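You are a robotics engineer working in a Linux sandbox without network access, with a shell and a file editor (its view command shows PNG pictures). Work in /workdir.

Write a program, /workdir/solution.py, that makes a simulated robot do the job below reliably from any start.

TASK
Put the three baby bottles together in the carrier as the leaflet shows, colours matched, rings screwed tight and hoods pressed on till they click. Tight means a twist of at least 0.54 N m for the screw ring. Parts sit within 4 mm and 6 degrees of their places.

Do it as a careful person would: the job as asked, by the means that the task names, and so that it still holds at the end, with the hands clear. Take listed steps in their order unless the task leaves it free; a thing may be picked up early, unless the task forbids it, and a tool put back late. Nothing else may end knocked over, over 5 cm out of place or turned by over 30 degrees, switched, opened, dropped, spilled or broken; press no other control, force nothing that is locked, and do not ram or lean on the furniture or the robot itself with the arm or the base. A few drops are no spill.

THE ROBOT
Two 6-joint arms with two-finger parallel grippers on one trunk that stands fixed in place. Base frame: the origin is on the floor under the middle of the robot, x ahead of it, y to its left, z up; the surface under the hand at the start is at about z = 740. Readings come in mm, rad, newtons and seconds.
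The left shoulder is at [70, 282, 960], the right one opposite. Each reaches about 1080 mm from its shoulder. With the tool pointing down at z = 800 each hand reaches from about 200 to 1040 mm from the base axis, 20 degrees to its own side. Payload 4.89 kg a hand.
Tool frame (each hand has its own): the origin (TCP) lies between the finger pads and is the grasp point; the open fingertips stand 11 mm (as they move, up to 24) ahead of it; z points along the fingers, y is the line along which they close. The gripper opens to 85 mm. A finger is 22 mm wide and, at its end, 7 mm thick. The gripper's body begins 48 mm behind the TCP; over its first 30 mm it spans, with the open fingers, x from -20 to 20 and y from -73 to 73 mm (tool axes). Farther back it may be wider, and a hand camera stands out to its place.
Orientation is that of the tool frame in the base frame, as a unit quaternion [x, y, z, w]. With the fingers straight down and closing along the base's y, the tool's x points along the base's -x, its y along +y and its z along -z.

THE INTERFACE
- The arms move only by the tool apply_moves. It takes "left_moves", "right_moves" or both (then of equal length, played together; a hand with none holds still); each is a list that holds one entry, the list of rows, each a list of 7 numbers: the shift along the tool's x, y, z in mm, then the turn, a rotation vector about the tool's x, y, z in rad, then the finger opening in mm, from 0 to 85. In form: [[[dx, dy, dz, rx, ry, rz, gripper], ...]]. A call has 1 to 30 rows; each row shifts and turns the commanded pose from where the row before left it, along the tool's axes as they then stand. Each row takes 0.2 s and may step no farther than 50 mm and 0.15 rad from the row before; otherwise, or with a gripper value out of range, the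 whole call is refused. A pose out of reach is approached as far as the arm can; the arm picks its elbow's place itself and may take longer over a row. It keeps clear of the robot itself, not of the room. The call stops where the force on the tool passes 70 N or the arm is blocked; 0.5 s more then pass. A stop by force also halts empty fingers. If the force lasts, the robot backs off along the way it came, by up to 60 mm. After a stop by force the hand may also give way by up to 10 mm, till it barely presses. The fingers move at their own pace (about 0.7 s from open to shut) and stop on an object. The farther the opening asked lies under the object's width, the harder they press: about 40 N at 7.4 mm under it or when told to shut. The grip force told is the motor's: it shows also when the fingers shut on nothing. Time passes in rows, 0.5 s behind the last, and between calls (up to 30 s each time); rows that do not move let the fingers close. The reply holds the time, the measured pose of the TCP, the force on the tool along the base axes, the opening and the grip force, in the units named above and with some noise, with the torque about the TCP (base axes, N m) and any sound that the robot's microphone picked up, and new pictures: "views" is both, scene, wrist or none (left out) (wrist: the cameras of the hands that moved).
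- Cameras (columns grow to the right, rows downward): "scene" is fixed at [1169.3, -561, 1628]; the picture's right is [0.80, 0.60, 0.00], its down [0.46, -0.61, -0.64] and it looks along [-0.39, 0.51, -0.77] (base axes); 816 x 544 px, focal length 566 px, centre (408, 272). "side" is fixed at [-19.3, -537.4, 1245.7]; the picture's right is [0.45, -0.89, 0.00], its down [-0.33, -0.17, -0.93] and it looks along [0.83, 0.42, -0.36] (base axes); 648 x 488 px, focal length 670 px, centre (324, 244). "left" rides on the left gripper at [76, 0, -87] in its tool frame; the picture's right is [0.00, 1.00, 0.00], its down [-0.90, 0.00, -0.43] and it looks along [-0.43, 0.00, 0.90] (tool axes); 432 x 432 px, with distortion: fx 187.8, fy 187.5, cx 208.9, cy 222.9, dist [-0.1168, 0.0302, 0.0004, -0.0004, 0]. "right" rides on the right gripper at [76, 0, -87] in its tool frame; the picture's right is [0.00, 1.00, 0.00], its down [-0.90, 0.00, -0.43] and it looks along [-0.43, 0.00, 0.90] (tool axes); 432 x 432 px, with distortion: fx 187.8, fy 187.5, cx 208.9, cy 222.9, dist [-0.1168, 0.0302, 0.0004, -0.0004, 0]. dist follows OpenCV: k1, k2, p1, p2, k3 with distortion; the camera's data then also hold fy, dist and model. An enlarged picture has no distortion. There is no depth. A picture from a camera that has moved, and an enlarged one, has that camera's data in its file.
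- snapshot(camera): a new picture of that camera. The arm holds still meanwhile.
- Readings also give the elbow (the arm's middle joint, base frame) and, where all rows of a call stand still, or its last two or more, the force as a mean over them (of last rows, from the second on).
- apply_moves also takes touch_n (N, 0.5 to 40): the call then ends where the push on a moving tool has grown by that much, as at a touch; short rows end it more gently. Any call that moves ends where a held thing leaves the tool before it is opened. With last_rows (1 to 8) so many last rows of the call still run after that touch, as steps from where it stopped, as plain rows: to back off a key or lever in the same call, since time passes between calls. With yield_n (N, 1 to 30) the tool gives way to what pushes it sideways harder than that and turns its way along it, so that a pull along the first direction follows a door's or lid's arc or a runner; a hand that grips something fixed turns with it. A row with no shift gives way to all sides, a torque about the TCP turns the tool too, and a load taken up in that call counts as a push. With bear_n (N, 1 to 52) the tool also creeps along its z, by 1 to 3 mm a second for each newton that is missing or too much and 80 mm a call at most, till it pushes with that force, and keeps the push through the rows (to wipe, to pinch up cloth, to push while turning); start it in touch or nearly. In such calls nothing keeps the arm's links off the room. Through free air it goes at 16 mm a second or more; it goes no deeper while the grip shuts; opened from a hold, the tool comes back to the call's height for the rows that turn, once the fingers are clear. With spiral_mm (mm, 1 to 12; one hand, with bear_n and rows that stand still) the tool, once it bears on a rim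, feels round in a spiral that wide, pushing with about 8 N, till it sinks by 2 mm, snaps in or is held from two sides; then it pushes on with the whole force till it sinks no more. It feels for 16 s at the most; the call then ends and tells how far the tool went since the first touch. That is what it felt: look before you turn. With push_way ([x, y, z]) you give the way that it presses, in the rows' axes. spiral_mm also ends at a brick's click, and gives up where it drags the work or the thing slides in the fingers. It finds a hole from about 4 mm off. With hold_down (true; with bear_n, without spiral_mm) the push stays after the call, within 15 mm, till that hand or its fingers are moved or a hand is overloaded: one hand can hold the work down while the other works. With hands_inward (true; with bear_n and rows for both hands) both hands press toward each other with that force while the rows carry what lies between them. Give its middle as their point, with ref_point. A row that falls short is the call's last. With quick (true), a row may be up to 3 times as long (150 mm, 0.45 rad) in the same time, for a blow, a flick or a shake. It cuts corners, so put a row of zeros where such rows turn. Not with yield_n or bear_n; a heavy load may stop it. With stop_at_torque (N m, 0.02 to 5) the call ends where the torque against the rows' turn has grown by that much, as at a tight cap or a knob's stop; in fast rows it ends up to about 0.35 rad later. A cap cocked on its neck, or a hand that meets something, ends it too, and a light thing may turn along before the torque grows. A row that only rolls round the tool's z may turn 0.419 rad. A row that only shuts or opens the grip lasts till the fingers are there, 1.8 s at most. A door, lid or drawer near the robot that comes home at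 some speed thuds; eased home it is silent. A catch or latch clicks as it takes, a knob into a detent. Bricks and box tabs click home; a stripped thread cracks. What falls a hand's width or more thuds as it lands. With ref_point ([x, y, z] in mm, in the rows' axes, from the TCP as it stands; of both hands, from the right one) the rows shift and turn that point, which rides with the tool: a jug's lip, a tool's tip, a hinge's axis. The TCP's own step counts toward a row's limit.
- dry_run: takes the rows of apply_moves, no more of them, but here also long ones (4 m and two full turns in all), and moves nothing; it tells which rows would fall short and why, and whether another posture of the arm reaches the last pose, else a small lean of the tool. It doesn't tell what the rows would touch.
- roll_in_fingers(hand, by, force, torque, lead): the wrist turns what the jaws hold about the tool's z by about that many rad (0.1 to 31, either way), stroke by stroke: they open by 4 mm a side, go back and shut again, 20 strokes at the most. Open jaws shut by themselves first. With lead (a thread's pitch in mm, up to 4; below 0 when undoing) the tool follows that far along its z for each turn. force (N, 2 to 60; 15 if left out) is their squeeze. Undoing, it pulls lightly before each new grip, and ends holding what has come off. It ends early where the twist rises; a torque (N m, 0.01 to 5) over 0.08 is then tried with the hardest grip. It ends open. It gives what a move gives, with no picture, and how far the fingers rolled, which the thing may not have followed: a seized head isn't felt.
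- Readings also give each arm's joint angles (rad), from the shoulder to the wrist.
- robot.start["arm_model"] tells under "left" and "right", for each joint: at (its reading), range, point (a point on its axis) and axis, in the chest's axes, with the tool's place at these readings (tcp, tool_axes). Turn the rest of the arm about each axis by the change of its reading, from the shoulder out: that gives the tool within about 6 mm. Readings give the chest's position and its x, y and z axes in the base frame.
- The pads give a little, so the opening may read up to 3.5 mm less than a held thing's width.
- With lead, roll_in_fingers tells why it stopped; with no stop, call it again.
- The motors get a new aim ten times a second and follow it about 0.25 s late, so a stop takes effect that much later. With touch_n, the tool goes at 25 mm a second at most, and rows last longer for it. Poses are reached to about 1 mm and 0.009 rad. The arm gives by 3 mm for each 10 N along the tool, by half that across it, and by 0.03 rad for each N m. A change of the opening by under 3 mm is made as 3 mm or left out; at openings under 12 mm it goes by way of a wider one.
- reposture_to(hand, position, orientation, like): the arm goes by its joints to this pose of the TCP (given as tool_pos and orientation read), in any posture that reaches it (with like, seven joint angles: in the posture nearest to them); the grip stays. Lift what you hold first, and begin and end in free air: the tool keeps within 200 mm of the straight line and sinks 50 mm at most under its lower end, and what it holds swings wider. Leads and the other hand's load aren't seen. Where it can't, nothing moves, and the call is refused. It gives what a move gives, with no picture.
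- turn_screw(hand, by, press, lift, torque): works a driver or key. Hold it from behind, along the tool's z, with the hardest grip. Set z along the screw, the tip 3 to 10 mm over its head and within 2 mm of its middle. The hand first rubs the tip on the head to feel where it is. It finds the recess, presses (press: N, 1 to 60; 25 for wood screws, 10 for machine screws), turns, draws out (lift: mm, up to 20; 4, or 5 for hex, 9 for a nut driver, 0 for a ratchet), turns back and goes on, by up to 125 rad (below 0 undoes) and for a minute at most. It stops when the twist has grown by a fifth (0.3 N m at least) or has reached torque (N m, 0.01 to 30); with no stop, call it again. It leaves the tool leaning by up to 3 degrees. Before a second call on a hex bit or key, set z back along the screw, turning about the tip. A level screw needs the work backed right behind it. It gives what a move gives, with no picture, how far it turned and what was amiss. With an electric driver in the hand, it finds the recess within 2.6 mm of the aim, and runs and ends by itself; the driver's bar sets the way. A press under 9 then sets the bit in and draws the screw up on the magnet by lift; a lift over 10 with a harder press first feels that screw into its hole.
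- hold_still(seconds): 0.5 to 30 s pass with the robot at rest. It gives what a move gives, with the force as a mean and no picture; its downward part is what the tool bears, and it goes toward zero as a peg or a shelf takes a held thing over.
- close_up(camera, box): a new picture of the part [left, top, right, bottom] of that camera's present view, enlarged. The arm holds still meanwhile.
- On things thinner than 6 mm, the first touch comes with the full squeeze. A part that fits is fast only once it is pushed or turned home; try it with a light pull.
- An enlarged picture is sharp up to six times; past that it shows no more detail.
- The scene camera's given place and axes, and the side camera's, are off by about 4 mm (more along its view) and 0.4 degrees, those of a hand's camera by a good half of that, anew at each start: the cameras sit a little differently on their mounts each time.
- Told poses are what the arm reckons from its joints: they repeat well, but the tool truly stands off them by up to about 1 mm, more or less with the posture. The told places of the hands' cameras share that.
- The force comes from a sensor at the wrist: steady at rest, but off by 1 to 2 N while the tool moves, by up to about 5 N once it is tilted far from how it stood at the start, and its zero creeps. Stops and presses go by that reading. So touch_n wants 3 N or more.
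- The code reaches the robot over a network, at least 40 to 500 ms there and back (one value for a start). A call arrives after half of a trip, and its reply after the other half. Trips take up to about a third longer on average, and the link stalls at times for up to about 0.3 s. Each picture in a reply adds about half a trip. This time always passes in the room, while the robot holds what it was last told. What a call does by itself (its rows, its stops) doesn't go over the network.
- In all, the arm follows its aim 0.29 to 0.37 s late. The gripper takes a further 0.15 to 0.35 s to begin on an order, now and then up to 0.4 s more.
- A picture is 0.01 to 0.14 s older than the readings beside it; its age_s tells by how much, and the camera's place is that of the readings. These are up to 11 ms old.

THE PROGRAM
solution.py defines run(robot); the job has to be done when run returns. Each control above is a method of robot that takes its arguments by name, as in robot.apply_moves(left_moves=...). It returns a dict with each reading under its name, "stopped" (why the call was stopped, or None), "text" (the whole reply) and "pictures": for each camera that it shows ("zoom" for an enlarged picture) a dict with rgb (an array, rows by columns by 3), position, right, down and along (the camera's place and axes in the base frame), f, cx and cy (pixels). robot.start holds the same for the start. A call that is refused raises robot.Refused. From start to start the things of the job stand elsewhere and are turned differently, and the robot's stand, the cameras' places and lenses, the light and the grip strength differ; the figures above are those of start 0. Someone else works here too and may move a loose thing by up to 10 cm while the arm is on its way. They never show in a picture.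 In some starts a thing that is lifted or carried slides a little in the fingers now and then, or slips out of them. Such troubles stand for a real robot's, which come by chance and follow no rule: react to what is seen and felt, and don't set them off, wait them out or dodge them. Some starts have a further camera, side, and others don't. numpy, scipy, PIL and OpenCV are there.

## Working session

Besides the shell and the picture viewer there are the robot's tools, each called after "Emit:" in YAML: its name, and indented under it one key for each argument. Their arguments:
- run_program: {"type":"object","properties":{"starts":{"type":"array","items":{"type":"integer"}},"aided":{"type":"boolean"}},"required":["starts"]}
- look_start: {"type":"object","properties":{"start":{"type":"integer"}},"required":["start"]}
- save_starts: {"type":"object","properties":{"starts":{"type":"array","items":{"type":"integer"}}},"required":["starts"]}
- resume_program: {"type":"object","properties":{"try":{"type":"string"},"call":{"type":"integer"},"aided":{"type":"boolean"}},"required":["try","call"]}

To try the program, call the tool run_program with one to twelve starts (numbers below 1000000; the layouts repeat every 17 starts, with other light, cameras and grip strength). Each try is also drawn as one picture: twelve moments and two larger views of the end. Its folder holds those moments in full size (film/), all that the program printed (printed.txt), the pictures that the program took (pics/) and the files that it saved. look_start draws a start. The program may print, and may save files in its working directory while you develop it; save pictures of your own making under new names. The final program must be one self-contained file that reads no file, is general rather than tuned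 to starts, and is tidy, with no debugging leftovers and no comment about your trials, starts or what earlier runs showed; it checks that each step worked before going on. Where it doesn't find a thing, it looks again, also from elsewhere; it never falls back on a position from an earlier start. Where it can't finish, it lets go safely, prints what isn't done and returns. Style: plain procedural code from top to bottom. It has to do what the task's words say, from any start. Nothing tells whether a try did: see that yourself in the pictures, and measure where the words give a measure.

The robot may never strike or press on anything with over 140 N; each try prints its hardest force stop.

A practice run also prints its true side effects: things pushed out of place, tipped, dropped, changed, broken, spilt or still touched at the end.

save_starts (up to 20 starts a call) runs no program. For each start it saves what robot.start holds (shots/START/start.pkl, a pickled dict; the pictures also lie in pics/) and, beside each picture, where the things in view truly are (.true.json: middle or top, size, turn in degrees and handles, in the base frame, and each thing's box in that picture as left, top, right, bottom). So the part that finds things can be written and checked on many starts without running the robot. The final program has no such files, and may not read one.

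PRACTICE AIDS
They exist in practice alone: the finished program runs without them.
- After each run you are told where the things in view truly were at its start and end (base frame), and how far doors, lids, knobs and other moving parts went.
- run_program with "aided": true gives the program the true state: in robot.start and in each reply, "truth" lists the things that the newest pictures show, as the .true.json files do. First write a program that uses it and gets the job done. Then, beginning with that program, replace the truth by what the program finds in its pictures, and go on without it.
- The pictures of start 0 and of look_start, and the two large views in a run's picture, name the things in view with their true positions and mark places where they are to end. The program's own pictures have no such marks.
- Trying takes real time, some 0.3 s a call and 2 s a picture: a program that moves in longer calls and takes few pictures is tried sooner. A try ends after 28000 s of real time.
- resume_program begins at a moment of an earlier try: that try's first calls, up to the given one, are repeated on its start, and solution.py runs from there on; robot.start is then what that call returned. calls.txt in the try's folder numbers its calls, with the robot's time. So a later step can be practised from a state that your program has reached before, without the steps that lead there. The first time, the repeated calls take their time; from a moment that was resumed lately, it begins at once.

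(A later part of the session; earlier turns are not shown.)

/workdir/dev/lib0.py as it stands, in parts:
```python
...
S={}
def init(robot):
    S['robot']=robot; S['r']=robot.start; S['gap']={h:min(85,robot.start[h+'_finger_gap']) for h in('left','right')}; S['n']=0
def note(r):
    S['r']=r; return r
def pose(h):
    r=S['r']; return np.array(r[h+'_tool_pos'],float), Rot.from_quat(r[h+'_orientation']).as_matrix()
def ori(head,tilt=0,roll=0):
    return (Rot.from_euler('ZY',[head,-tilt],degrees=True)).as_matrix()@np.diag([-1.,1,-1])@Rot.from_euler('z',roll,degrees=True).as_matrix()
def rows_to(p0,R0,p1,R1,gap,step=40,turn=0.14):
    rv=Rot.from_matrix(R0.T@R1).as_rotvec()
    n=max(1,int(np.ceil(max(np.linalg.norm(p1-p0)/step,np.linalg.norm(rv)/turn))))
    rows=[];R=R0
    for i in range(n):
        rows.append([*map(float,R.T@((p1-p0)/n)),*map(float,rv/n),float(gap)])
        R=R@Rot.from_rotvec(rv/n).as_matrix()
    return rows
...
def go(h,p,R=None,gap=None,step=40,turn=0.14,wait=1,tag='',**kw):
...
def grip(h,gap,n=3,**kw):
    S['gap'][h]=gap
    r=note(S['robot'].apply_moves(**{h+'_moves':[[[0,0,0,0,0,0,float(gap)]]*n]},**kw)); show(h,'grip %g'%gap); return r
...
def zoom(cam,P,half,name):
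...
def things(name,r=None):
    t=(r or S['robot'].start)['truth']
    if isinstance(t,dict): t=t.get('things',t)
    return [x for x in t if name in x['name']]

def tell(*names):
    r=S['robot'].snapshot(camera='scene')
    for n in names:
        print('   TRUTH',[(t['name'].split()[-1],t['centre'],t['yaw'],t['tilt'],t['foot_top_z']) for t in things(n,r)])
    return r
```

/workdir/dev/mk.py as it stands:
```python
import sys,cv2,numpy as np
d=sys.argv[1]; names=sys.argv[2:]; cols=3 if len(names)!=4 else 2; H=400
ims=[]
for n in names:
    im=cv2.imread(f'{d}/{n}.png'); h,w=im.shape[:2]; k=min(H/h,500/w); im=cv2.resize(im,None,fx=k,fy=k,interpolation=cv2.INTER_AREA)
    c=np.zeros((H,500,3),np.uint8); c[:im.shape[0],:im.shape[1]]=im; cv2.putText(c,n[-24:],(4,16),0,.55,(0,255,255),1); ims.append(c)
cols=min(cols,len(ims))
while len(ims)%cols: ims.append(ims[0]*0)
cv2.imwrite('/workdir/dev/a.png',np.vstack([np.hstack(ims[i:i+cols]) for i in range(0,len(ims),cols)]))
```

```bash
cd /workdir; cat runs/011_start0/printed.txt | cut -c1-480 | sed -n '6,60p' | sed "s/('carrier'[^)]*), //; s/('tube'[^)]*), //; s/('teat'[^)]*), //"; python3 dev/mk.py runs/011_start0 h_held h_over h_set h_set2
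```

```text
[6]  go [ 600  250 1000] t=354.7 left p=[ 598.9  249.1 1000.5] zt=[ 0.343  0.006 -0.939] F=[1.5, -0.7, 0.6] T=[0.08, 0.2, 0.06] gap=67.6 gf=0.0 stop=None
     [('bottle', [852.0, -60.0, 796.0], -97.0, 0, [746.0, 846.0]), ('ring', [852.0, -60.0, 847.0], -68.0, 0, [837.0, 858.0])]
[8]  go [ 903. -376.  900.] t=359.1 right p=[ 903.6 -376.3  900.3] zt=[ 0.    -0.002 -1.   ] F=[-0.7, 0.5, 0.5] T=[-0.07, -0.09, -0.01] gap=70.5 gf=0.0 stop=None
[9]  go [ 903. -376.  810.] t=361.2 right p=[ 903.8 -376.2  810.6] zt=[ 0.002 -0.002 -1.   ] F=[-0.4, 0.4, 0.3] T=[-0.04, -0.05, -0.01] gap=70.5 gf=0.1 stop=None
[10]  go [ 903. -376.  780.] t=363.8 right p=[ 903.2 -375.7  779.8] zt=[ 0.002 -0.002 -1.   ] F=[0.0, 0.7, 0.1] T=[-0.11, -0.01, 0.01] gap=70.5 gf=0.1 stop=None
[11] grip 42 t=366.7 right p=[ 903.3 -375.8  780.1] zt=[-0.004  0.006 -1.   ] F=[-0.7, 0.9, 2.8] T=[-0.15, -0.08, 0.0] gap=45.2 gf=13.8 stop=None
[12] grip 36 t=368.8 right p=[ 903.2 -375.6  780.3] zt=[ 0.     0.002 -1.   ] F=[-0.4, 0.4, 2.4] T=[-0.03, -0.08, 0.0] gap=43.2 gf=34.4 stop=None
[14]  go [ 903. -376.  945.] t=371.9 right p=[ 902.8 -375.8  944.2] zt=[ 0.002 -0.    -1.   ] F=[-0.6, 0.7, 0.3] T=[-0.09, -0.09, -0.01] gap=43.2 gf=34.9 stop=None
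[16]  go [852. -60. 945.] t=375.7 right p=[851.5 -60.  945.2] zt=[ 0.002  0.002 -1.   ] F=[-0.3, -0.2, -0.2] T=[0.03, -0.06, -0.02] gap=43.2 gf=35.3 stop=None
[17]  go [852. -60. 915.] t=377.3 right p=[852.  -59.7 914.9] zt=[-0.006 -0.004 -1.   ] F=[-0.5, -0.2, 0.3] T=[0.03, -0.05, -0.01] gap=47.2 gf=39.5 stop=None
[19]  go [852. -60. 880.] t=380.4 right p=[851.5 -60.2 892.3] zt=[ 0.     0.002 -1.   ] F=[-0.1, 1.1, 0.6] T=[-0.14, -0.03, -0.01] gap=47.6 gf=39.8 stop=stopped in row 1 (right hand): the force on the tool changed by as muc
     [('bottle', [852.0, -60.0, 796.0], -97.0, 0, [746.0, 846.0]), ('ring', [852.0, -60.0, 847.0], -68.0, 0, [837.0, 858.0]), ('hood', [851.0, -60.0, 875.0], -84.0, 0, [852.0, 898.0])]
[23] bear 8 t=384.7 right p=[851.9 -59.9 892.1] zt=[ 0.002  0.002 -1.   ] F=[-0.6, 0.9, 7.3] T=[-0.15, 0.01, -0.01] gap=47.6 gf=39.8 stop=None
     [('bottle', [852.0, -60.0, 796.0], -97.0, 0, [746.0, 846.0]), ('ring', [852.0, -60.0, 847.0], -68.0, 0, [837.0, 858.0]), ('hood', [852.0, -60.0, 875.0], -84.0, 0, [852.0, 898.0])]
[25] bear 16 t=387.7 right p=[852.4 -59.8 891.9] zt=[ 0.008  0.004 -1.   ] F=[-0.5, 1.3, 15.6] T=[-0.16, 0.01, -0.01] gap=47.6 gf=39.6 stop=None
     [('bottle', [852.0, -60.0, 796.0], -97.0, 0, [746.0, 846.0]), ('ring', [852.0, -60.0, 847.0], -68.0, 0, [837.0, 858.0]), ('hood', [852.0, -60.0, 875.0], -84.0, 0, [852.0, 898.0])]
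[27] bear 24 t=390.6 right p=[853.  -59.8 890.7] zt=[ 0.01   0.004 -1.   ] F=[-2.2, 0.9, 22.1] T=[-0.17, -0.05, 0.0] gap=47.6 gf=40.0 stop=None
     ['heard: snap']
     [('bottle', [852.0, -60.0, 796.0], -97.0, 0, [746.0, 846.0]), ('ring', [853.0, -60.0, 847.0], -68.0, 0, [836.0, 858.0]), ('hood', [853.0, -60.0, 874.0], -84.0, 0, [850.0, 897.0])]
[29] bear 32 t=393.4 right p=[853.5 -59.3 890.6] zt=[ 0.014  0.004 -1.   ] F=[-2.3, -0.8, 31.6] T=[-0.16, -0.01, -0.01] gap=47.6 gf=40.1 stop=None
     [('bottle', [853.0, -60.0, 796.0], -97.0, 0, [746.0, 846.0]), ('ring', [853.0, -60.0, 847.0], -68.0, 0, [836.0, 858.0]), ('hood', [853.0, -60.0, 874.0], -84.0, 0, [850.0, 897.0])]
[31] bear 40 t=396.3 right p=[853.5 -59.6 887.5] zt=[ 0.018  0.004 -1.   ] F=[-1.7, -0.6, 39.6] T=[-0.09, 0.0, -0.03] gap=48.4 gf=39.5 stop=None
     [('bottle', [853.0, -60.0, 796.0], -97.0, 0, [746.0, 846.0]), ('ring', [853.0, -60.0, 847.0], -66.0, 0, [836.0, 858.0]), ('hood', [853.0, -60.0, 873.0], -82.0, 0, [850.0, 897.0])]
[33] bear 50 t=399.3 right p=[854.6 -59.4 886.7] zt=[ 0.024  0.004 -1.   ] F=[-4.5, -2.2, 50.5] T=[-0.13, -0.02, -0.02] gap=48.4 gf=40.5 stop=None
     [('bottle', [854.0, -60.0, 796.0], -97.0, 1, [745.0, 846.0]), ('ring', [854.0, -60.0, 847.0], -66.0, 1, [836.0, 858.0]), ('hood', [854.0, -60.0, 873.0], -82.0, 1, [850.0, 897.0])]
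[36] grip 36 t=402.6 right p=[854.7 -59.4 886.5] zt=[ 0.024  0.004 -1.   ] F=[-4.0, -2.0, 50.2] T=[-0.14, 0.01, -0.03] gap=48.4 gf=39.9 stop=None
[37]  go [854.7 -59.4 891.5] t=404.7 right p=[854.3 -59.5 886.6] zt=[ 0.024  0.004 -1.   ] F=[-3.4, -1.7, 40.8] T=[-0.01, -0.17, -0.02] gap=48.4 gf=39.6 stop=None
     [('bottle', [853.0, -60.0, 796.0], -96.0, 0, [745.0, 846.0]), ('ring', [854.0, -60.0, 847.0], -66.0, 0, [836.0, 858.0]), ('hood', [854.0, -60.0, 873.0], -82.0, 0, [850.0, 897.0])]
[39]  go [7.443e+02 5.000e-01 8.826e+02] t=410.0 right p=[741.9  -0.9 860.1] zt=[ 0.004 -0.002 -1.   ] F=[1.4, -1.1, 1.1] T=[0.0, -0.12, -0.05] gap=50.4 gf=39.3 stop=None
     [('bottle', [798.0, -11.0, 807.0], -94.0, 50, [751.0, 863.0]), ('ring', [760.0, -3.0, 840.0], -86.0, 50, [809.0, 871.0]), ('hood', [740.0, 0.0, 857.0], -94.0, 50, [821.0, 894.0])]
[41] grip 70 t=412.9 right p=[ 7.416e+02 -8.000e-01  8.599e+02] zt=[ 0.004 -0.002 -1.   ] F=[0.1, -0.6, -0.1] T=[0.1, -0.01, -0.01] gap=69.9 gf=0.0 stop=None
[42]  go [ 7.416e+02 -8.000e-01  9.599e+02] t=414.9 right p=[741.6  -1.4 959.7] zt=[ 0.004 -0.002 -1.   ] F=[-0.7, 0.0, -0.9] T=[0.0, -0.1, -0.03] gap=69.9 gf=0.0 stop=None
     [('bottle', [848.0, -24.0, 796.0], -89.0, 0, [746.0, 846.0]), ('ring', [848.0, -24.0, 847.0], -77.0, 0, [837.0, 858.0]), ('hood', [848.0, -24.0, 874.0], -90.0, 0, [851.0, 897.0])]
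```

View /workdir/dev/a.png

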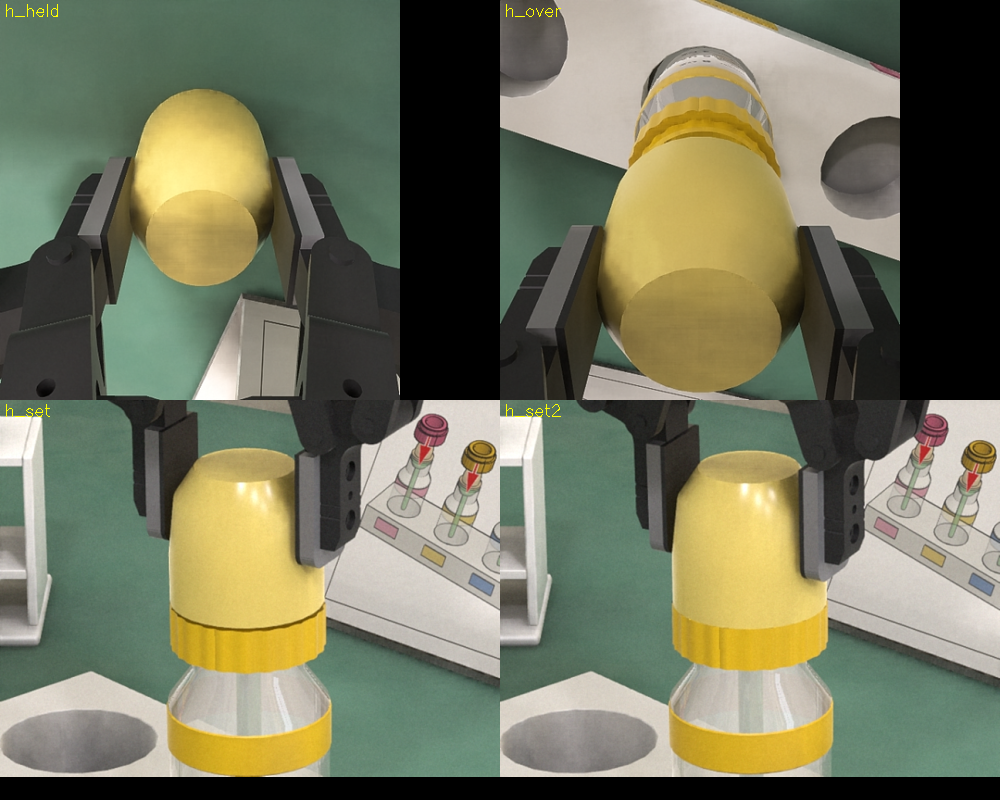

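```bash
cd /workdir; cat > dev/e8.py <<'E'
def run(robot):
    init(robot); t0=time.time()
    D={}
    def snap(h,name):
        r=robot.snapshot(camera=h); D[name]=dict(r['pictures'][h],pose=pose(h),truth=r['truth'])
    for k,(y,hd) in enumerate(((260,0),(110,10))):
        rows={}
        for h,sg in(('left',1),('right',-1)):
            yy=y if h=='left' else -y-130
            rows[h]=rows_to(*pose(h),np.array([750,yy,1010.]),ori(hd*sg,18),85,step=40)
        n=max(map(len,rows.values()))+1
        note(robot.apply_moves(**{h+'_moves':[v+[[0,0,0,0,0,0,85]]*(n-len(v))] for h,v in rows.items()}))
        snap('left','L%d'%k); snap('right','R%d'%k)
    print('real',time.time()-t0,S['r']['clock'])
    go('left',[680,280,1030],ori(0,10))
    c=things('carrier')[0]; C=np.array(c['centre'][:2]); a=c['yaw']
    h='right'
    go(h,[C[0]-40,C[1],960],ori(0,15)); snap(h,'C0')
    D['Cz']=dict(zoom(h,[*C,774],165,'cz'),pose=pose(h))
    pickle.dump(D,open('data.pkl','wb'))
    print('real',time.time()-t0,S['r']['clock'])
    if abs(C[0]-850)>2: return
    n=np.array([np.cos(np.radians(a+90)),np.sin(np.radians(a+90))])
    R=ori(a+180); g=C-n*34.5
    go(h,[*g,850],R,gap=32)
    go(h,[*g,805],R,step=15)
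    go(h,[*g,778],R,touch_n=6)
    grip(h,3)
    go(h,[*g,784],R,step=2); tell('carrier')
    go(h,[*(g+[-80,20]),784],ori(a+180+10),step=15); tell('carrier')
    go(h,[*(g+[-80,20]),777],touch_n=5)
    grip(h,32)
    go(h,[*(g+[-80,20]),900]); tell('carrier')
    print('real',time.time()-t0,S['r']['clock'])
E
cat dev/lib0.py dev/e8.py > solution.py
```

```text
(no output)
```

Emit:
run_program:
  starts: [0,2,4,7,10,12]
  aided: true

```text
start 0: the program ran to its end; ended at 38 s after 22 calls; force stops 0; side effects: none; picture: runs/012_start0/film.png
truly, at the start (base frame, mm): bottle carrier middle [850.0, -61.0, 757.0], turned -110.0 degrees; vented bottle middle [796.0, 217.0, 790.0], turned -83.0 degrees; vent tube middle [971.0, 286.0, 795.0], turned -62.0 degrees; latex teat middle [748.0, 320.0, 759.0], turned -62.0 degrees; vented bottle middle [839.0, 140.0, 790.0], turned -94.0 degrees; vent tube middle [1001.0, 229.0, 795.0], turned -62.0 degrees; latex teat middle [711.0, 238.0, 759.0], turned -105.0 degrees; vented bottle middle [875.0, 277.0, 790.0], turned -95.0 degrees; vent tube middle [1031.0, 171.0, 795.0], turned -62.0 degrees; latex teat middle [669.0, 98.0, 759.0], turned -78.0 degrees; screw ring middle [783.0, -469.0, 750.0], turned -55.0 degrees; bottle hood middle [801.0, -290.0, 763.0], turned -79.0 degrees; screw ring middle [721.0, -264.0, 750.0], turned -82.0 degrees; bottle hood middle [903.0, -376.0, 763.0], turned -84.0 degrees; screw ring middle [747.0, -376.0, 750.0], turned -87.0 degrees; bottle hood middle [883.0, -272.0, 763.0], turned -64.0 degrees
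truly, at the end (base frame, mm): bottle carrier middle [770.0, -36.0, 757.0], turned -100.0 degrees; vented bottle middle [796.0, 217.0, 790.0], turned -83.0 degrees; vent tube middle [971.0, 286.0, 795.0], turned -62.0 degrees; latex teat middle [748.0, 320.0, 759.0], turned -62.0 degrees; vented bottle middle [839.0, 140.0, 790.0], turned -94.0 degrees; vent tube middle [1001.0, 229.0, 795.0], turned -62.0 degrees; latex teat middle [711.0, 238.0, 759.0], turned -105.0 degrees; vented bottle middle [875.0, 277.0, 790.0], turned -95.0 degrees; vent tube middle [1031.0, 171.0, 795.0], turned -62.0 degrees; latex teat middle [669.0, 98.0, 759.0], turned -78.0 degrees; screw ring middle [783.0, -469.0, 750.0], turned -55.0 degrees; bottle hood middle [801.0, -290.0, 763.0], turned -79.0 degrees; screw ring middle [721.0, -264.0, 750.0], turned -82.0 degrees; bottle hood middle [903.0, -376.0, 763.0], turned -84.0 degrees; screw ring middle [747.0, -376.0, 750.0], turned -87.0 degrees; bottle hood middle [883.0, -272.0, 763.0], turned -64.0 degrees
real 6.272768497467041 5.4
[8]  go [ 680  280 1030] t=9.2 left p=[ 680.5  280.6 1030.5] zt=[ 0.171 -0.004 -0.985] F=[0.6, -0.2, -0.6] T=[0.02, 0.05, 0.01] gap=85.2 gf=0.0 stop=None
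[9]  go [810. -61. 960.] t=11.5 right p=[810.3 -61.4 959.4] zt=[ 0.258 -0.006 -0.966] F=[0.4, -0.5, -0.7] T=[0.06, 0.0, 0.01] gap=85.2 gf=0.1 stop=None
real 11.202502727508545 11.5
[12]  go [817.6 -49.2 850. ] t=16.2 right p=[818.4 -48.7 850.5] zt=[ 0.003  0.007 -1.   ] F=[-0.2, -0.1, 0.1] T=[0.0, -0.03, 0.0] gap=32.0 gf=0.0 stop=None
[13]  go [817.6 -49.2 805. ] t=18.3 right p=[816.8 -49.8 804.9] zt=[-0.001 -0.006 -1.   ] F=[0.7, 0.3, -0.2] T=[-0.04, 0.08, 0.0] gap=32.0 gf=0.0 stop=None
[14]  go [817.6 -49.2 778. ] t=20.8 right p=[818.4 -48.3 778. ] zt=[ 0.001  0.006 -1.   ] F=[-0.2, -0.3, -0.1] T=[0.04, -0.03, -0.02] gap=32.0 gf=0.0 stop=None
[15] grip 3 t=23.1 right p=[818.3 -48.3 778.1] zt=[ 0.003  0.01  -1.   ] F=[0.1, 0.4, 0.0] T=[0.27, -0.18, 0.01] gap=14.8 gf=39.7 stop=None
[16]  go [817.6 -49.2 784. ] t=25.3 right p=[817.3 -50.2 782.5] zt=[-0.004 -0.001 -1.   ] F=[-0.7, 0.5, -4.6] T=[-0.03, 0.03, -0.03] gap=14.8 gf=40.0 stop=None
   TRUTH [('carrier', [849.0, -63.0, 761.0], -110.0, 1, [743.0, 780.0])]
[18]  go [737.6 -29.2 784. ] t=29.5 right p=[738.  -28.3 785.8] zt=[ 0.001 -0.004 -1.   ] F=[-0.4, -0.6, -4.1] T=[0.12, 0.08, -0.03] gap=14.8 gf=40.0 stop=None
   TRUTH [('carrier', [771.0, -36.0, 765.0], -100.0, 1, [746.0, 784.0])]
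[20]  go [737.6 -29.2 777. ] t=32.0 right p=[736.9 -29.  778.1] zt=[ 0.005  0.004 -1.   ] F=[-0.3, -1.1, -1.6] T=[0.31, -0.06, -0.1] gap=14.8 gf=39.6 stop=None
[21] grip 32 t=35.2 right p=[737.5 -29.8 775.9] zt=[ 0.002 -0.006 -1.   ] F=[-0.6, 0.4, -0.1] T=[-0.06, -0.09, -0.01] gap=32.4 gf=0.1 stop=None
[22]  go [737.6 -29.2 900. ] t=37.4 right p=[737.3 -28.8 900.9] zt=[ 0.002 -0.006 -1.   ] F=[0.4, 0.5, -0.5] T=[-0.06, 0.05, -0.03] gap=32.4 gf=0.1 stop=None
   TRUTH [('carrier', [770.0, -36.0, 757.0], -100.0, 0, [740.0, 774.0])]
real 34.550748348236084 37.4

start 2: the program ran to its end; ended at 10 s after 10 calls; force stops 0; side effects: none; picture: runs/012_start2/film.png
truly, at the start (base frame, mm): bottle carrier middle [904.0, -76.0, 757.0], turned -102.0 degrees; vented bottle middle [825.0, 212.0, 790.0], turned -77.0 degrees; vent tube middle [956.0, 299.0, 795.0], turned -82.0 degrees; latex teat middle [663.0, 290.0, 759.0], turned -102.0 degrees; vented bottle middle [757.0, 38.0, 790.0], turned -74.0 degrees; vent tube middle [964.0, 235.0, 795.0], turned -82.0 degrees; latex teat middle [671.0, 166.0, 759.0], turned -73.0 degrees; vented bottle middle [807.0, 316.0, 790.0], turned -71.0 degrees; vent tube middle [973.0, 170.0, 795.0], turned -82.0 degrees; latex teat middle [788.0, 119.0, 759.0], turned -92.0 degrees; screw ring middle [769.0, -459.0, 750.0], turned -114.0 degrees; bottle hood middle [957.0, -390.0, 763.0], turned -98.0 degrees; screw ring middle [701.0, -238.0, 750.0], turned -69.0 degrees; bottle hood middle [876.0, -366.0, 763.0], turned -67.0 degrees; screw ring middle [777.0, -343.0, 750.0], turned -87.0 degrees; bottle hood middle [786.0, -152.0, 763.0], turned -117.0 degrees
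truly, at the end (base frame, mm): bottle carrier middle [904.0, -76.0, 757.0], turned -102.0 degrees; vented bottle middle [825.0, 212.0, 790.0], turned -77.0 degrees; vent tube middle [956.0, 299.0, 795.0], turned -82.0 degrees; latex teat middle [663.0, 290.0, 759.0], turned -102.0 degrees; vented bottle middle [757.0, 38.0, 790.0], turned -74.0 degrees; vent tube middle [964.0, 235.0, 795.0], turned -82.0 degrees; latex teat middle [671.0, 166.0, 759.0], turned -73.0 degrees; vented bottle middle [807.0, 316.0, 790.0], turned -71.0 degrees; vent tube middle [973.0, 170.0, 795.0], turned -82.0 degrees; latex teat middle [788.0, 119.0, 759.0], turned -92.0 degrees; screw ring middle [769.0, -459.0, 750.0], turned -114.0 degrees; bottle hood middle [957.0, -390.0, 763.0], turned -98.0 degrees; screw ring middle [701.0, -238.0, 750.0], turned -69.0 degrees; bottle hood middle [876.0, -366.0, 763.0], turned -67.0 degrees; screw ring middle [777.0, -343.0, 750.0], turned -87.0 degrees; bottle hood middle [786.0, -152.0, 763.0], turned -117.0 degrees
real 5.205724239349365 4.8
[8]  go [ 680  280 1030] t=7.4 left p=[ 679.5  280.6 1029.9] zt=[ 0.177 -0.004 -0.984] F=[0.6, -0.4, 0.2] T=[0.08, 0.07, -0.01] gap=85.2 gf=0.1 stop=None
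[9]  go [864. -76. 960.] t=9.7 right p=[865.2 -77.  959.1] zt=[ 0.26  -0.009 -0.966] F=[0.7, -0.4, 0.0] T=[0.05, 0.09, 0.0] gap=85.2 gf=0.0 stop=None
real 9.332957029342651 9.7

start 4: the program ran to its end; ended at 28 s after 22 calls; force stops 0; side effects: none; picture: runs/012_start4/film.png
truly, at the start (base frame, mm): bottle carrier middle [848.0, -58.0, 757.0], turned -94.0 degrees; vented bottle middle [842.0, 220.0, 790.0], turned -70.0 degrees; vent tube middle [980.0, 191.0, 795.0], turned -57.0 degrees; latex teat middle [727.0, 334.0, 759.0], turned -108.0 degrees; vented bottle middle [750.0, 86.0, 790.0], turned -83.0 degrees; vent tube middle [1015.0, 136.0, 795.0], turned -57.0 degrees; latex teat middle [753.0, 216.0, 759.0], turned -98.0 degrees; vented bottle middle [823.0, 343.0, 790.0], turned -114.0 degrees; vent tube middle [1051.0, 82.0, 795.0], turned -57.0 degrees; latex teat middle [662.0, 161.0, 759.0], turned -106.0 degrees; screw ring middle [694.0, -338.0, 750.0], turned -110.0 degrees; bottle hood middle [910.0, -351.0, 763.0], turned -89.0 degrees; screw ring middle [682.0, -169.0, 750.0], turned -87.0 degrees; bottle hood middle [782.0, -456.0, 763.0], turned -85.0 degrees; screw ring middle [785.0, -337.0, 750.0], turned -54.0 degrees; bottle hood middle [891.0, -276.0, 763.0], turned -83.0 degrees
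truly, at the end (base frame, mm): bottle carrier middle [769.0, -31.0, 758.0], turned -84.0 degrees; vented bottle middle [842.0, 220.0, 790.0], turned -70.0 degrees; vent tube middle [980.0, 191.0, 795.0], turned -57.0 degrees; latex teat middle [727.0, 334.0, 759.0], turned -108.0 degrees; vented bottle middle [688.0, 89.0, 790.0], turned -69.0 degrees; vent tube middle [1015.0, 136.0, 795.0], turned -57.0 degrees; latex teat middle [753.0, 216.0, 759.0], turned -98.0 degrees; vented bottle middle [823.0, 343.0, 790.0], turned -114.0 degrees; vent tube middle [1051.0, 82.0, 795.0], turned -57.0 degrees; latex teat middle [662.0, 161.0, 759.0], turned -106.0 degrees; screw ring middle [694.0, -338.0, 750.0], turned -110.0 degrees; bottle hood middle [910.0, -351.0, 763.0], turned -89.0 degrees; screw ring middle [682.0, -169.0, 750.0], turned -87.0 degrees; bottle hood middle [782.0, -456.0, 763.0], turned -85.0 degrees; screw ring middle [785.0, -337.0, 750.0], turned -54.0 degrees; bottle hood middle [891.0, -276.0, 763.0], turned -83.0 degrees
real 4.8051252365112305 4.4
[8]  go [ 680  280 1030] t=6.8 left p=[ 679.6  281.  1029.9] zt=[ 0.175 -0.001 -0.985] F=[0.4, -0.3, -0.5] T=[0.05, 0.04, -0.01] gap=85.2 gf=0.0 stop=None
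[9]  go [808. -58. 960.] t=8.8 right p=[808.  -58.2 959.7] zt=[ 0.262 -0.001 -0.965] F=[0.9, 0.4, 0.1] T=[-0.08, 0.14, 0.02] gap=85.2 gf=0.0 stop=None
real 8.74153447151184 8.8
[12]  go [813.6 -55.6 850. ] t=12.5 right p=[813.4 -56.3 849.8] zt=[-0.006 -0.003 -1.   ] F=[0.5, 0.3, -0.1] T=[-0.04, 0.06, 0.01] gap=32.4 gf=0.0 stop=None
[13]  go [813.6 -55.6 805. ] t=14.1 right p=[813.7 -55.2 805. ] zt=[-0.001  0.004 -1.   ] F=[0.2, 0.1, 0.0] T=[-0.02, 0.03, 0.01] gap=32.4 gf=0.2 stop=None
[14]  go [813.6 -55.6 778. ] t=16.1 right p=[813.7 -55.4 778. ] zt=[ 0.006 -0.    -1.   ] F=[-0.3, 0.3, -0.3] T=[-0.04, -0.04, 0.01] gap=32.4 gf=0.0 stop=None
[15] grip 3 t=18.1 right p=[813.5 -55.4 778.1] zt=[ 0.003 -0.    -1.   ] F=[0.2, 0.6, -0.1] T=[-0.26, 0.15, -0.06] gap=14.7 gf=38.0 stop=None
[16]  go [813.6 -55.6 784. ] t=19.7 right p=[813.6 -56.  782.9] zt=[-0.003  0.    -1.   ] F=[-0.3, 0.2, -4.3] T=[0.0, 0.09, 0.0] gap=14.7 gf=38.6 stop=None
   TRUTH [('carrier', [848.0, -58.0, 762.0], -94.0, 0, [744.0, 779.0])]
[18]  go [733.6 -35.6 784. ] t=22.1 right p=[734.  -35.4 785.3] zt=[ 0.001 -0.001 -1.   ] F=[0.2, 0.1, -4.6] T=[-0.02, 0.16, 0.0] gap=14.7 gf=38.2 stop=None
   TRUTH [('carrier', [768.0, -31.0, 764.0], -84.0, 0, [747.0, 781.0])]
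[20]  go [733.6 -35.6 777. ] t=23.7 right p=[733.9 -35.6 779. ] zt=[-0.     0.003 -1.   ] F=[-0.4, 0.6, -2.2] T=[-0.26, 0.03, -0.02] gap=14.7 gf=37.8 stop=stopped in row 2 (right hand): the force on the tool changed by as muc
[21] grip 32 t=25.5 right p=[733.9 -35.5 779.1] zt=[-0.     0.003 -1.   ] F=[0.0, 0.6, 0.4] T=[-0.08, 0.0, 0.01] gap=32.4 gf=0.1 stop=None
[22]  go [733.6 -35.6 900. ] t=27.3 right p=[733.2 -35.5 899.7] zt=[-0.     0.003 -1.   ] F=[-0.2, 0.2, 0.0] T=[-0.04, -0.03, -0.01] gap=32.4 gf=0.1 stop=None
   TRUTH [('carrier', [769.0, -31.0, 758.0], -84.0, 1, [740.0, 776.0])]
real 25.99374556541443 27.3

start 7: the program ran to its end; ended at 9 s after 10 calls; force stops 0; side effects: none; picture: runs/012_start7/film.png
truly, at the start (base frame, mm): bottle carrier middle [906.0, -57.0, 757.0], turned -64.0 degrees; vented bottle middle [839.0, 230.0, 790.0], turned -90.0 degrees; vent tube middle [995.0, 306.0, 795.0], turned -119.0 degrees; latex teat middle [715.0, 282.0, 759.0], turned -85.0 degrees; vented bottle middle [748.0, 47.0, 790.0], turned -61.0 degrees; vent tube middle [963.0, 249.0, 795.0], turned -119.0 degrees; latex teat middle [826.0, 127.0, 759.0], turned -127.0 degrees; vented bottle middle [804.0, 348.0, 790.0], turned -110.0 degrees; vent tube middle [932.0, 193.0, 795.0], turned -119.0 degrees; latex teat middle [668.0, 87.0, 759.0], turned -95.0 degrees; screw ring middle [723.0, -453.0, 750.0], turned -63.0 degrees; bottle hood middle [798.0, -324.0, 763.0], turned -61.0 degrees; screw ring middle [746.0, -145.0, 750.0], turned -106.0 degrees; bottle hood middle [979.0, -305.0, 763.0], turned -70.0 degrees; screw ring middle [667.0, -358.0, 750.0], turned -102.0 degrees; bottle hood middle [879.0, -290.0, 763.0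], turned -95.0 degrees
truly, at the end (base frame, mm): bottle carrier middle [906.0, -57.0, 757.0], turned -64.0 degrees; vented bottle middle [839.0, 230.0, 790.0], turned -90.0 degrees; vent tube middle [995.0, 306.0, 795.0], turned -119.0 degrees; latex teat middle [715.0, 282.0, 759.0], turned -85.0 degrees; vented bottle middle [748.0, 47.0, 790.0], turned -61.0 degrees; vent tube middle [963.0, 249.0, 795.0], turned -119.0 degrees; latex teat middle [826.0, 127.0, 759.0], turned -127.0 degrees; vented bottle middle [804.0, 348.0, 790.0], turned -110.0 degrees; vent tube middle [932.0, 193.0, 795.0], turned -119.0 degrees; latex teat middle [668.0, 87.0, 759.0], turned -95.0 degrees; screw ring middle [723.0, -453.0, 750.0], turned -63.0 degrees; bottle hood middle [798.0, -324.0, 763.0], turned -61.0 degrees; screw ring middle [746.0, -145.0, 750.0], turned -106.0 degrees; bottle hood middle [979.0, -305.0, 763.0], turned -70.0 degrees; screw ring middle [667.0, -358.0, 750.0], turned -102.0 degrees; bottle hood middle [879.0, -290.0, 763.0], turned -95.0 degrees
real 4.5029120445251465 4.1
[8]  go [ 680  280 1030] t=6.3 left p=[ 680.5  279.8 1029. ] zt=[ 0.175 -0.004 -0.985] F=[0.1, -1.0, -0.4] T=[0.14, 0.0, 0.03] gap=85.1 gf=0.1 stop=None
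[9]  go [866. -57. 960.] t=8.4 right p=[866.9 -57.  961.1] zt=[ 0.266 -0.001 -0.964] F=[-0.1, -0.2, -0.6] T=[0.0, -0.04, 0.01] gap=85.1 gf=0.0 stop=None
real 8.377615690231323 8.4

start 10: the program ran to its end; ended at 10 s after 10 calls; force stops 0; side effects: none; picture: runs/012_start10/film.png
truly, at the start (base frame, mm): bottle carrier middle [899.0, -75.0, 757.0], turned -105.0 degrees; vented bottle middle [814.0, 221.0, 790.0], turned -95.0 degrees; vent tube middle [934.0, 332.0, 795.0], turned -74.0 degrees; latex teat middle [722.0, 289.0, 759.0], turned -75.0 degrees; vented bottle middle [685.0, 55.0, 790.0], turned -99.0 degrees; vent tube middle [952.0, 270.0, 795.0], turned -74.0 degrees; latex teat middle [851.0, 157.0, 759.0], turned -83.0 degrees; vented bottle middle [840.0, 311.0, 790.0], turned -119.0 degrees; vent tube middle [969.0, 207.0, 795.0], turned -74.0 degrees; latex teat middle [755.0, 46.0, 759.0], turned -61.0 degrees; screw ring middle [712.0, -474.0, 750.0], turned -111.0 degrees; bottle hood middle [798.0, -391.0, 763.0], turned -76.0 degrees; screw ring middle [666.0, -178.0, 750.0], turned -93.0 degrees; bottle hood middle [991.0, -469.0, 763.0], turned -115.0 degrees; screw ring middle [787.0, -309.0, 750.0], turned -69.0 degrees; bottle hood middle [764.0, -183.0, 763.0], turned -109.0 degrees
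truly, at the end (base frame, mm): bottle carrier middle [899.0, -75.0, 757.0], turned -105.0 degrees; vented bottle middle [814.0, 221.0, 790.0], turned -95.0 degrees; vent tube middle [934.0, 332.0, 795.0], turned -74.0 degrees; latex teat middle [722.0, 289.0, 759.0], turned -75.0 degrees; vented bottle middle [685.0, 55.0, 790.0], turned -99.0 degrees; vent tube middle [952.0, 270.0, 795.0], turned -74.0 degrees; latex teat middle [851.0, 157.0, 759.0], turned -83.0 degrees; vented bottle middle [840.0, 311.0, 790.0], turned -119.0 degrees; vent tube middle [969.0, 207.0, 795.0], turned -74.0 degrees; latex teat middle [755.0, 46.0, 759.0], turned -61.0 degrees; screw ring middle [712.0, -474.0, 750.0], turned -111.0 degrees; bottle hood middle [798.0, -391.0, 763.0], turned -76.0 degrees; screw ring middle [666.0, -178.0, 750.0], turned -93.0 degrees; bottle hood middle [991.0, -469.0, 763.0], turned -115.0 degrees; screw ring middle [787.0, -309.0, 750.0], turned -69.0 degrees; bottle hood middle [764.0, -183.0, 763.0], turned -109.0 degrees
real 4.6994287967681885 4.1
[8]  go [ 680  280 1030] t=6.2 left p=[ 679.4  280.  1029.1] zt=[ 0.179  0.001 -0.984] F=[0.5, -0.1, 0.2] T=[0.01, 0.06, -0.01] gap=85.2 gf=0.2 stop=None
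[9]  go [859. -75. 960.] t=9.2 right p=[859.2 -76.8 960.1] zt=[ 0.258 -0.002 -0.966] F=[0.0, 0.4, -0.9] T=[-0.07, -0.03, -0.01] gap=85.2 gf=0.1 stop=None
real 8.97638487815857 9.2

start 12: the program ran to its end; ended at 30 s after 22 calls; force stops 0; side effects: none; picture: runs/012_start12/film.png
truly, at the start (base frame, mm): bottle carrier middle [848.0, -65.0, 757.0], turned -83.0 degrees; vented bottle middle [824.0, 213.0, 790.0], turned -88.0 degrees; vent tube middle [973.0, 325.0, 795.0], turned -99.0 degrees; latex teat middle [702.0, 316.0, 759.0], turned -63.0 degrees; vented bottle middle [726.0, 35.0, 790.0], turned -109.0 degrees; vent tube middle [963.0, 261.0, 795.0], turned -99.0 degrees; latex teat middle [666.0, 195.0, 759.0], turned -97.0 degrees; vented bottle middle [810.0, 350.0, 790.0], turned -115.0 degrees; vent tube middle [953.0, 197.0, 795.0], turned -99.0 degrees; latex teat middle [726.0, 106.0, 759.0], turned -104.0 degrees; screw ring middle [782.0, -485.0, 750.0], turned -116.0 degrees; bottle hood middle [890.0, -357.0, 763.0], turned -107.0 degrees; screw ring middle [747.0, -160.0, 750.0], turned -80.0 degrees; bottle hood middle [864.0, -457.0, 763.0], turned -93.0 degrees; screw ring middle [782.0, -341.0, 750.0], turned -116.0 degrees; bottle hood middle [909.0, -280.0, 763.0], turned -101.0 degrees
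truly, at the end (base frame, mm): bottle carrier middle [767.0, -39.0, 758.0], turned -73.0 degrees; vented bottle middle [824.0, 213.0, 790.0], turned -88.0 degrees; vent tube middle [973.0, 325.0, 795.0], turned -99.0 degrees; latex teat middle [702.0, 316.0, 759.0], turned -63.0 degrees; vented bottle middle [676.0, 31.0, 790.0], turned -88.0 degrees; vent tube middle [963.0, 261.0, 795.0], turned -99.0 degrees; latex teat middle [666.0, 195.0, 759.0], turned -97.0 degrees; vented bottle middle [810.0, 350.0, 790.0], turned -115.0 degrees; vent tube middle [953.0, 197.0, 795.0], turned -99.0 degrees; latex teat middle [726.0, 106.0, 759.0], turned -104.0 degrees; screw ring middle [782.0, -485.0, 750.0], turned -116.0 degrees; bottle hood middle [890.0, -357.0, 763.0], turned -107.0 degrees; screw ring middle [734.0, -161.0, 750.0], turned -73.0 degrees; bottle hood middle [864.0, -457.0, 763.0], turned -93.0 degrees; screw ring middle [782.0, -341.0, 750.0], turned -116.0 degrees; bottle hood middle [909.0, -280.0, 763.0], turned -101.0 degrees
real 5.478752851486206 4.8
[8]  go [ 680  280 1030] t=7.4 left p=[ 679.3  280.3 1029.6] zt=[ 0.171  0.    -0.985] F=[-0.9, 0.7, 0.1] T=[-0.11, -0.1, -0.02] gap=85.3 gf=0.0 stop=None
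[9]  go [808. -65. 960.] t=9.4 right p=[808.6 -66.  959.3] zt=[ 0.258 -0.004 -0.966] F=[-0.3, -1.3, -0.8] T=[0.16, -0.11, 0.07] gap=85.3 gf=0.0 stop=None
real 9.26303744316101 9.4
[12]  go [813.8 -69.2 850. ] t=13.7 right p=[812.8 -68.5 850.8] zt=[ 0.001  0.004 -1.   ] F=[0.2, -0.7, -0.7] T=[0.1, 0.01, 0.01] gap=32.3 gf=0.1 stop=None
[13]  go [813.8 -69.2 805. ] t=15.5 right p=[813.9 -70.  804.6] zt=[-0.001 -0.004 -1.   ] F=[0.0, -0.5, -0.3] T=[0.07, 0.0, 0.0] gap=32.3 gf=0.1 stop=None
[14]  go [813.8 -69.2 778. ] t=17.5 right p=[814.2 -68.9 778.5] zt=[ 0.001  0.004 -1.   ] F=[0.9, -0.5, -0.3] T=[0.08, 0.11, 0.01] gap=32.3 gf=0.0 stop=None
[15] grip 3 t=19.5 right p=[814.1 -69.  778.7] zt=[-0.     0.006 -1.   ] F=[1.7, -0.3, -0.4] T=[-0.06, 0.22, -0.1] gap=15.0 gf=38.0 stop=None
[16]  go [813.8 -69.2 784. ] t=21.1 right p=[813.9 -68.2 782.4] zt=[-0.007 -0.005 -1.   ] F=[-0.2, 0.0, -5.3] T=[-0.01, 0.1, 0.0] gap=15.0 gf=37.8 stop=None
   TRUTH [('carrier', [848.0, -64.0, 761.0], -83.0, 1, [742.0, 779.0])]
[18]  go [733.8 -49.2 784. ] t=23.6 right p=[734.1 -49.2 784.4] zt=[ 0.004  0.005 -1.   ] F=[-0.4, -0.5, -4.5] T=[0.04, 0.05, 0.0] gap=15.0 gf=37.5 stop=None
   TRUTH [('carrier', [768.0, -39.0, 763.0], -73.0, 0, [746.0, 780.0])]
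[20]  go [733.8 -49.2 777. ] t=25.5 right p=[733.5 -48.9 779.9] zt=[ 0.001  0.012 -1.   ] F=[-0.7, 0.3, -1.6] T=[-0.3, -0.1, 0.0] gap=15.0 gf=38.0 stop=stopped in row 2 (right hand): the force on the tool changed by as muc
[21] grip 32 t=27.5 right p=[733.6 -48.9 779.9] zt=[ 0.001  0.012 -1.   ] F=[-0.1, 0.1, -0.7] T=[0.0, -0.03, 0.02] gap=32.3 gf=0.1 stop=None
[22]  go [733.8 -49.2 900. ] t=29.4 right p=[733.2 -49.8 899.3] zt=[ 0.004  0.012 -1.   ] F=[-0.4, -0.6, -0.9] T=[0.09, -0.06, 0.01] gap=32.3 gf=0.0 stop=None
   TRUTH [('carrier', [767.0, -39.0, 758.0], -73.0, 1, [740.0, 776.0])]
real 28.918458700180054 29.4
```

```bash
cd /workdir; grep real runs/01[2-7]*/printed.txt; ls -la --time-style=full-iso runs/01[2-7]*/printed.txt; tail -14 runs/012*/printed.txt | cut -c1-220
```

```text
runs/012_start0/printed.txt:real 6.272768497467041 5.4
runs/012_start0/printed.txt:real 11.202502727508545 11.5
runs/012_start0/printed.txt:real 34.550748348236084 37.4
runs/012_start10/printed.txt:real 4.6994287967681885 4.1
runs/012_start10/printed.txt:real 8.97638487815857 9.2
runs/012_start12/printed.txt:real 5.478752851486206 4.8
runs/012_start12/printed.txt:real 9.26303744316101 9.4
runs/012_start12/printed.txt:real 28.918458700180054 29.4
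runs/012_start2/printed.txt:real 5.205724239349365 4.8
runs/012_start2/printed.txt:real 9.332957029342651 9.7
runs/012_start4/printed.txt:real 4.8051252365112305 4.4
runs/012_start4/printed.txt:real 8.74153447151184 8.8
runs/012_start4/printed.txt:real 25.99374556541443 27.3
runs/012_start7/printed.txt:real 4.5029120445251465 4.1
runs/012_start7/printed.txt:real 8.377615690231323 8.4
-rw-r--r-- 1 agent agent 2004 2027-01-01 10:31:46.740780461 +0000 runs/012_start0/printed.txt
-rw-r--r-- 1 agent agent  362 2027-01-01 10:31:19.912779330 +0000 runs/012_start10/printed.txt
-rw-r--r-- 1 agent agent 2055 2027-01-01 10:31:40.844780213 +0000 runs/012_start12/printed.txt
-rw-r--r-- 1 agent agent  358 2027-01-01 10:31:21.038766734 +0000 runs/012_start2/printed.txt
-rw-r--r-- 1 agent agent 2055 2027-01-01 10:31:50.060780601 +0000 runs/012_start4/printed.txt
-rw-r--r-- 1 agent agent  361 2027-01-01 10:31:32.916779878 +0000 runs/012_start7/printed.txttail: option used in invalid context -- 1
```

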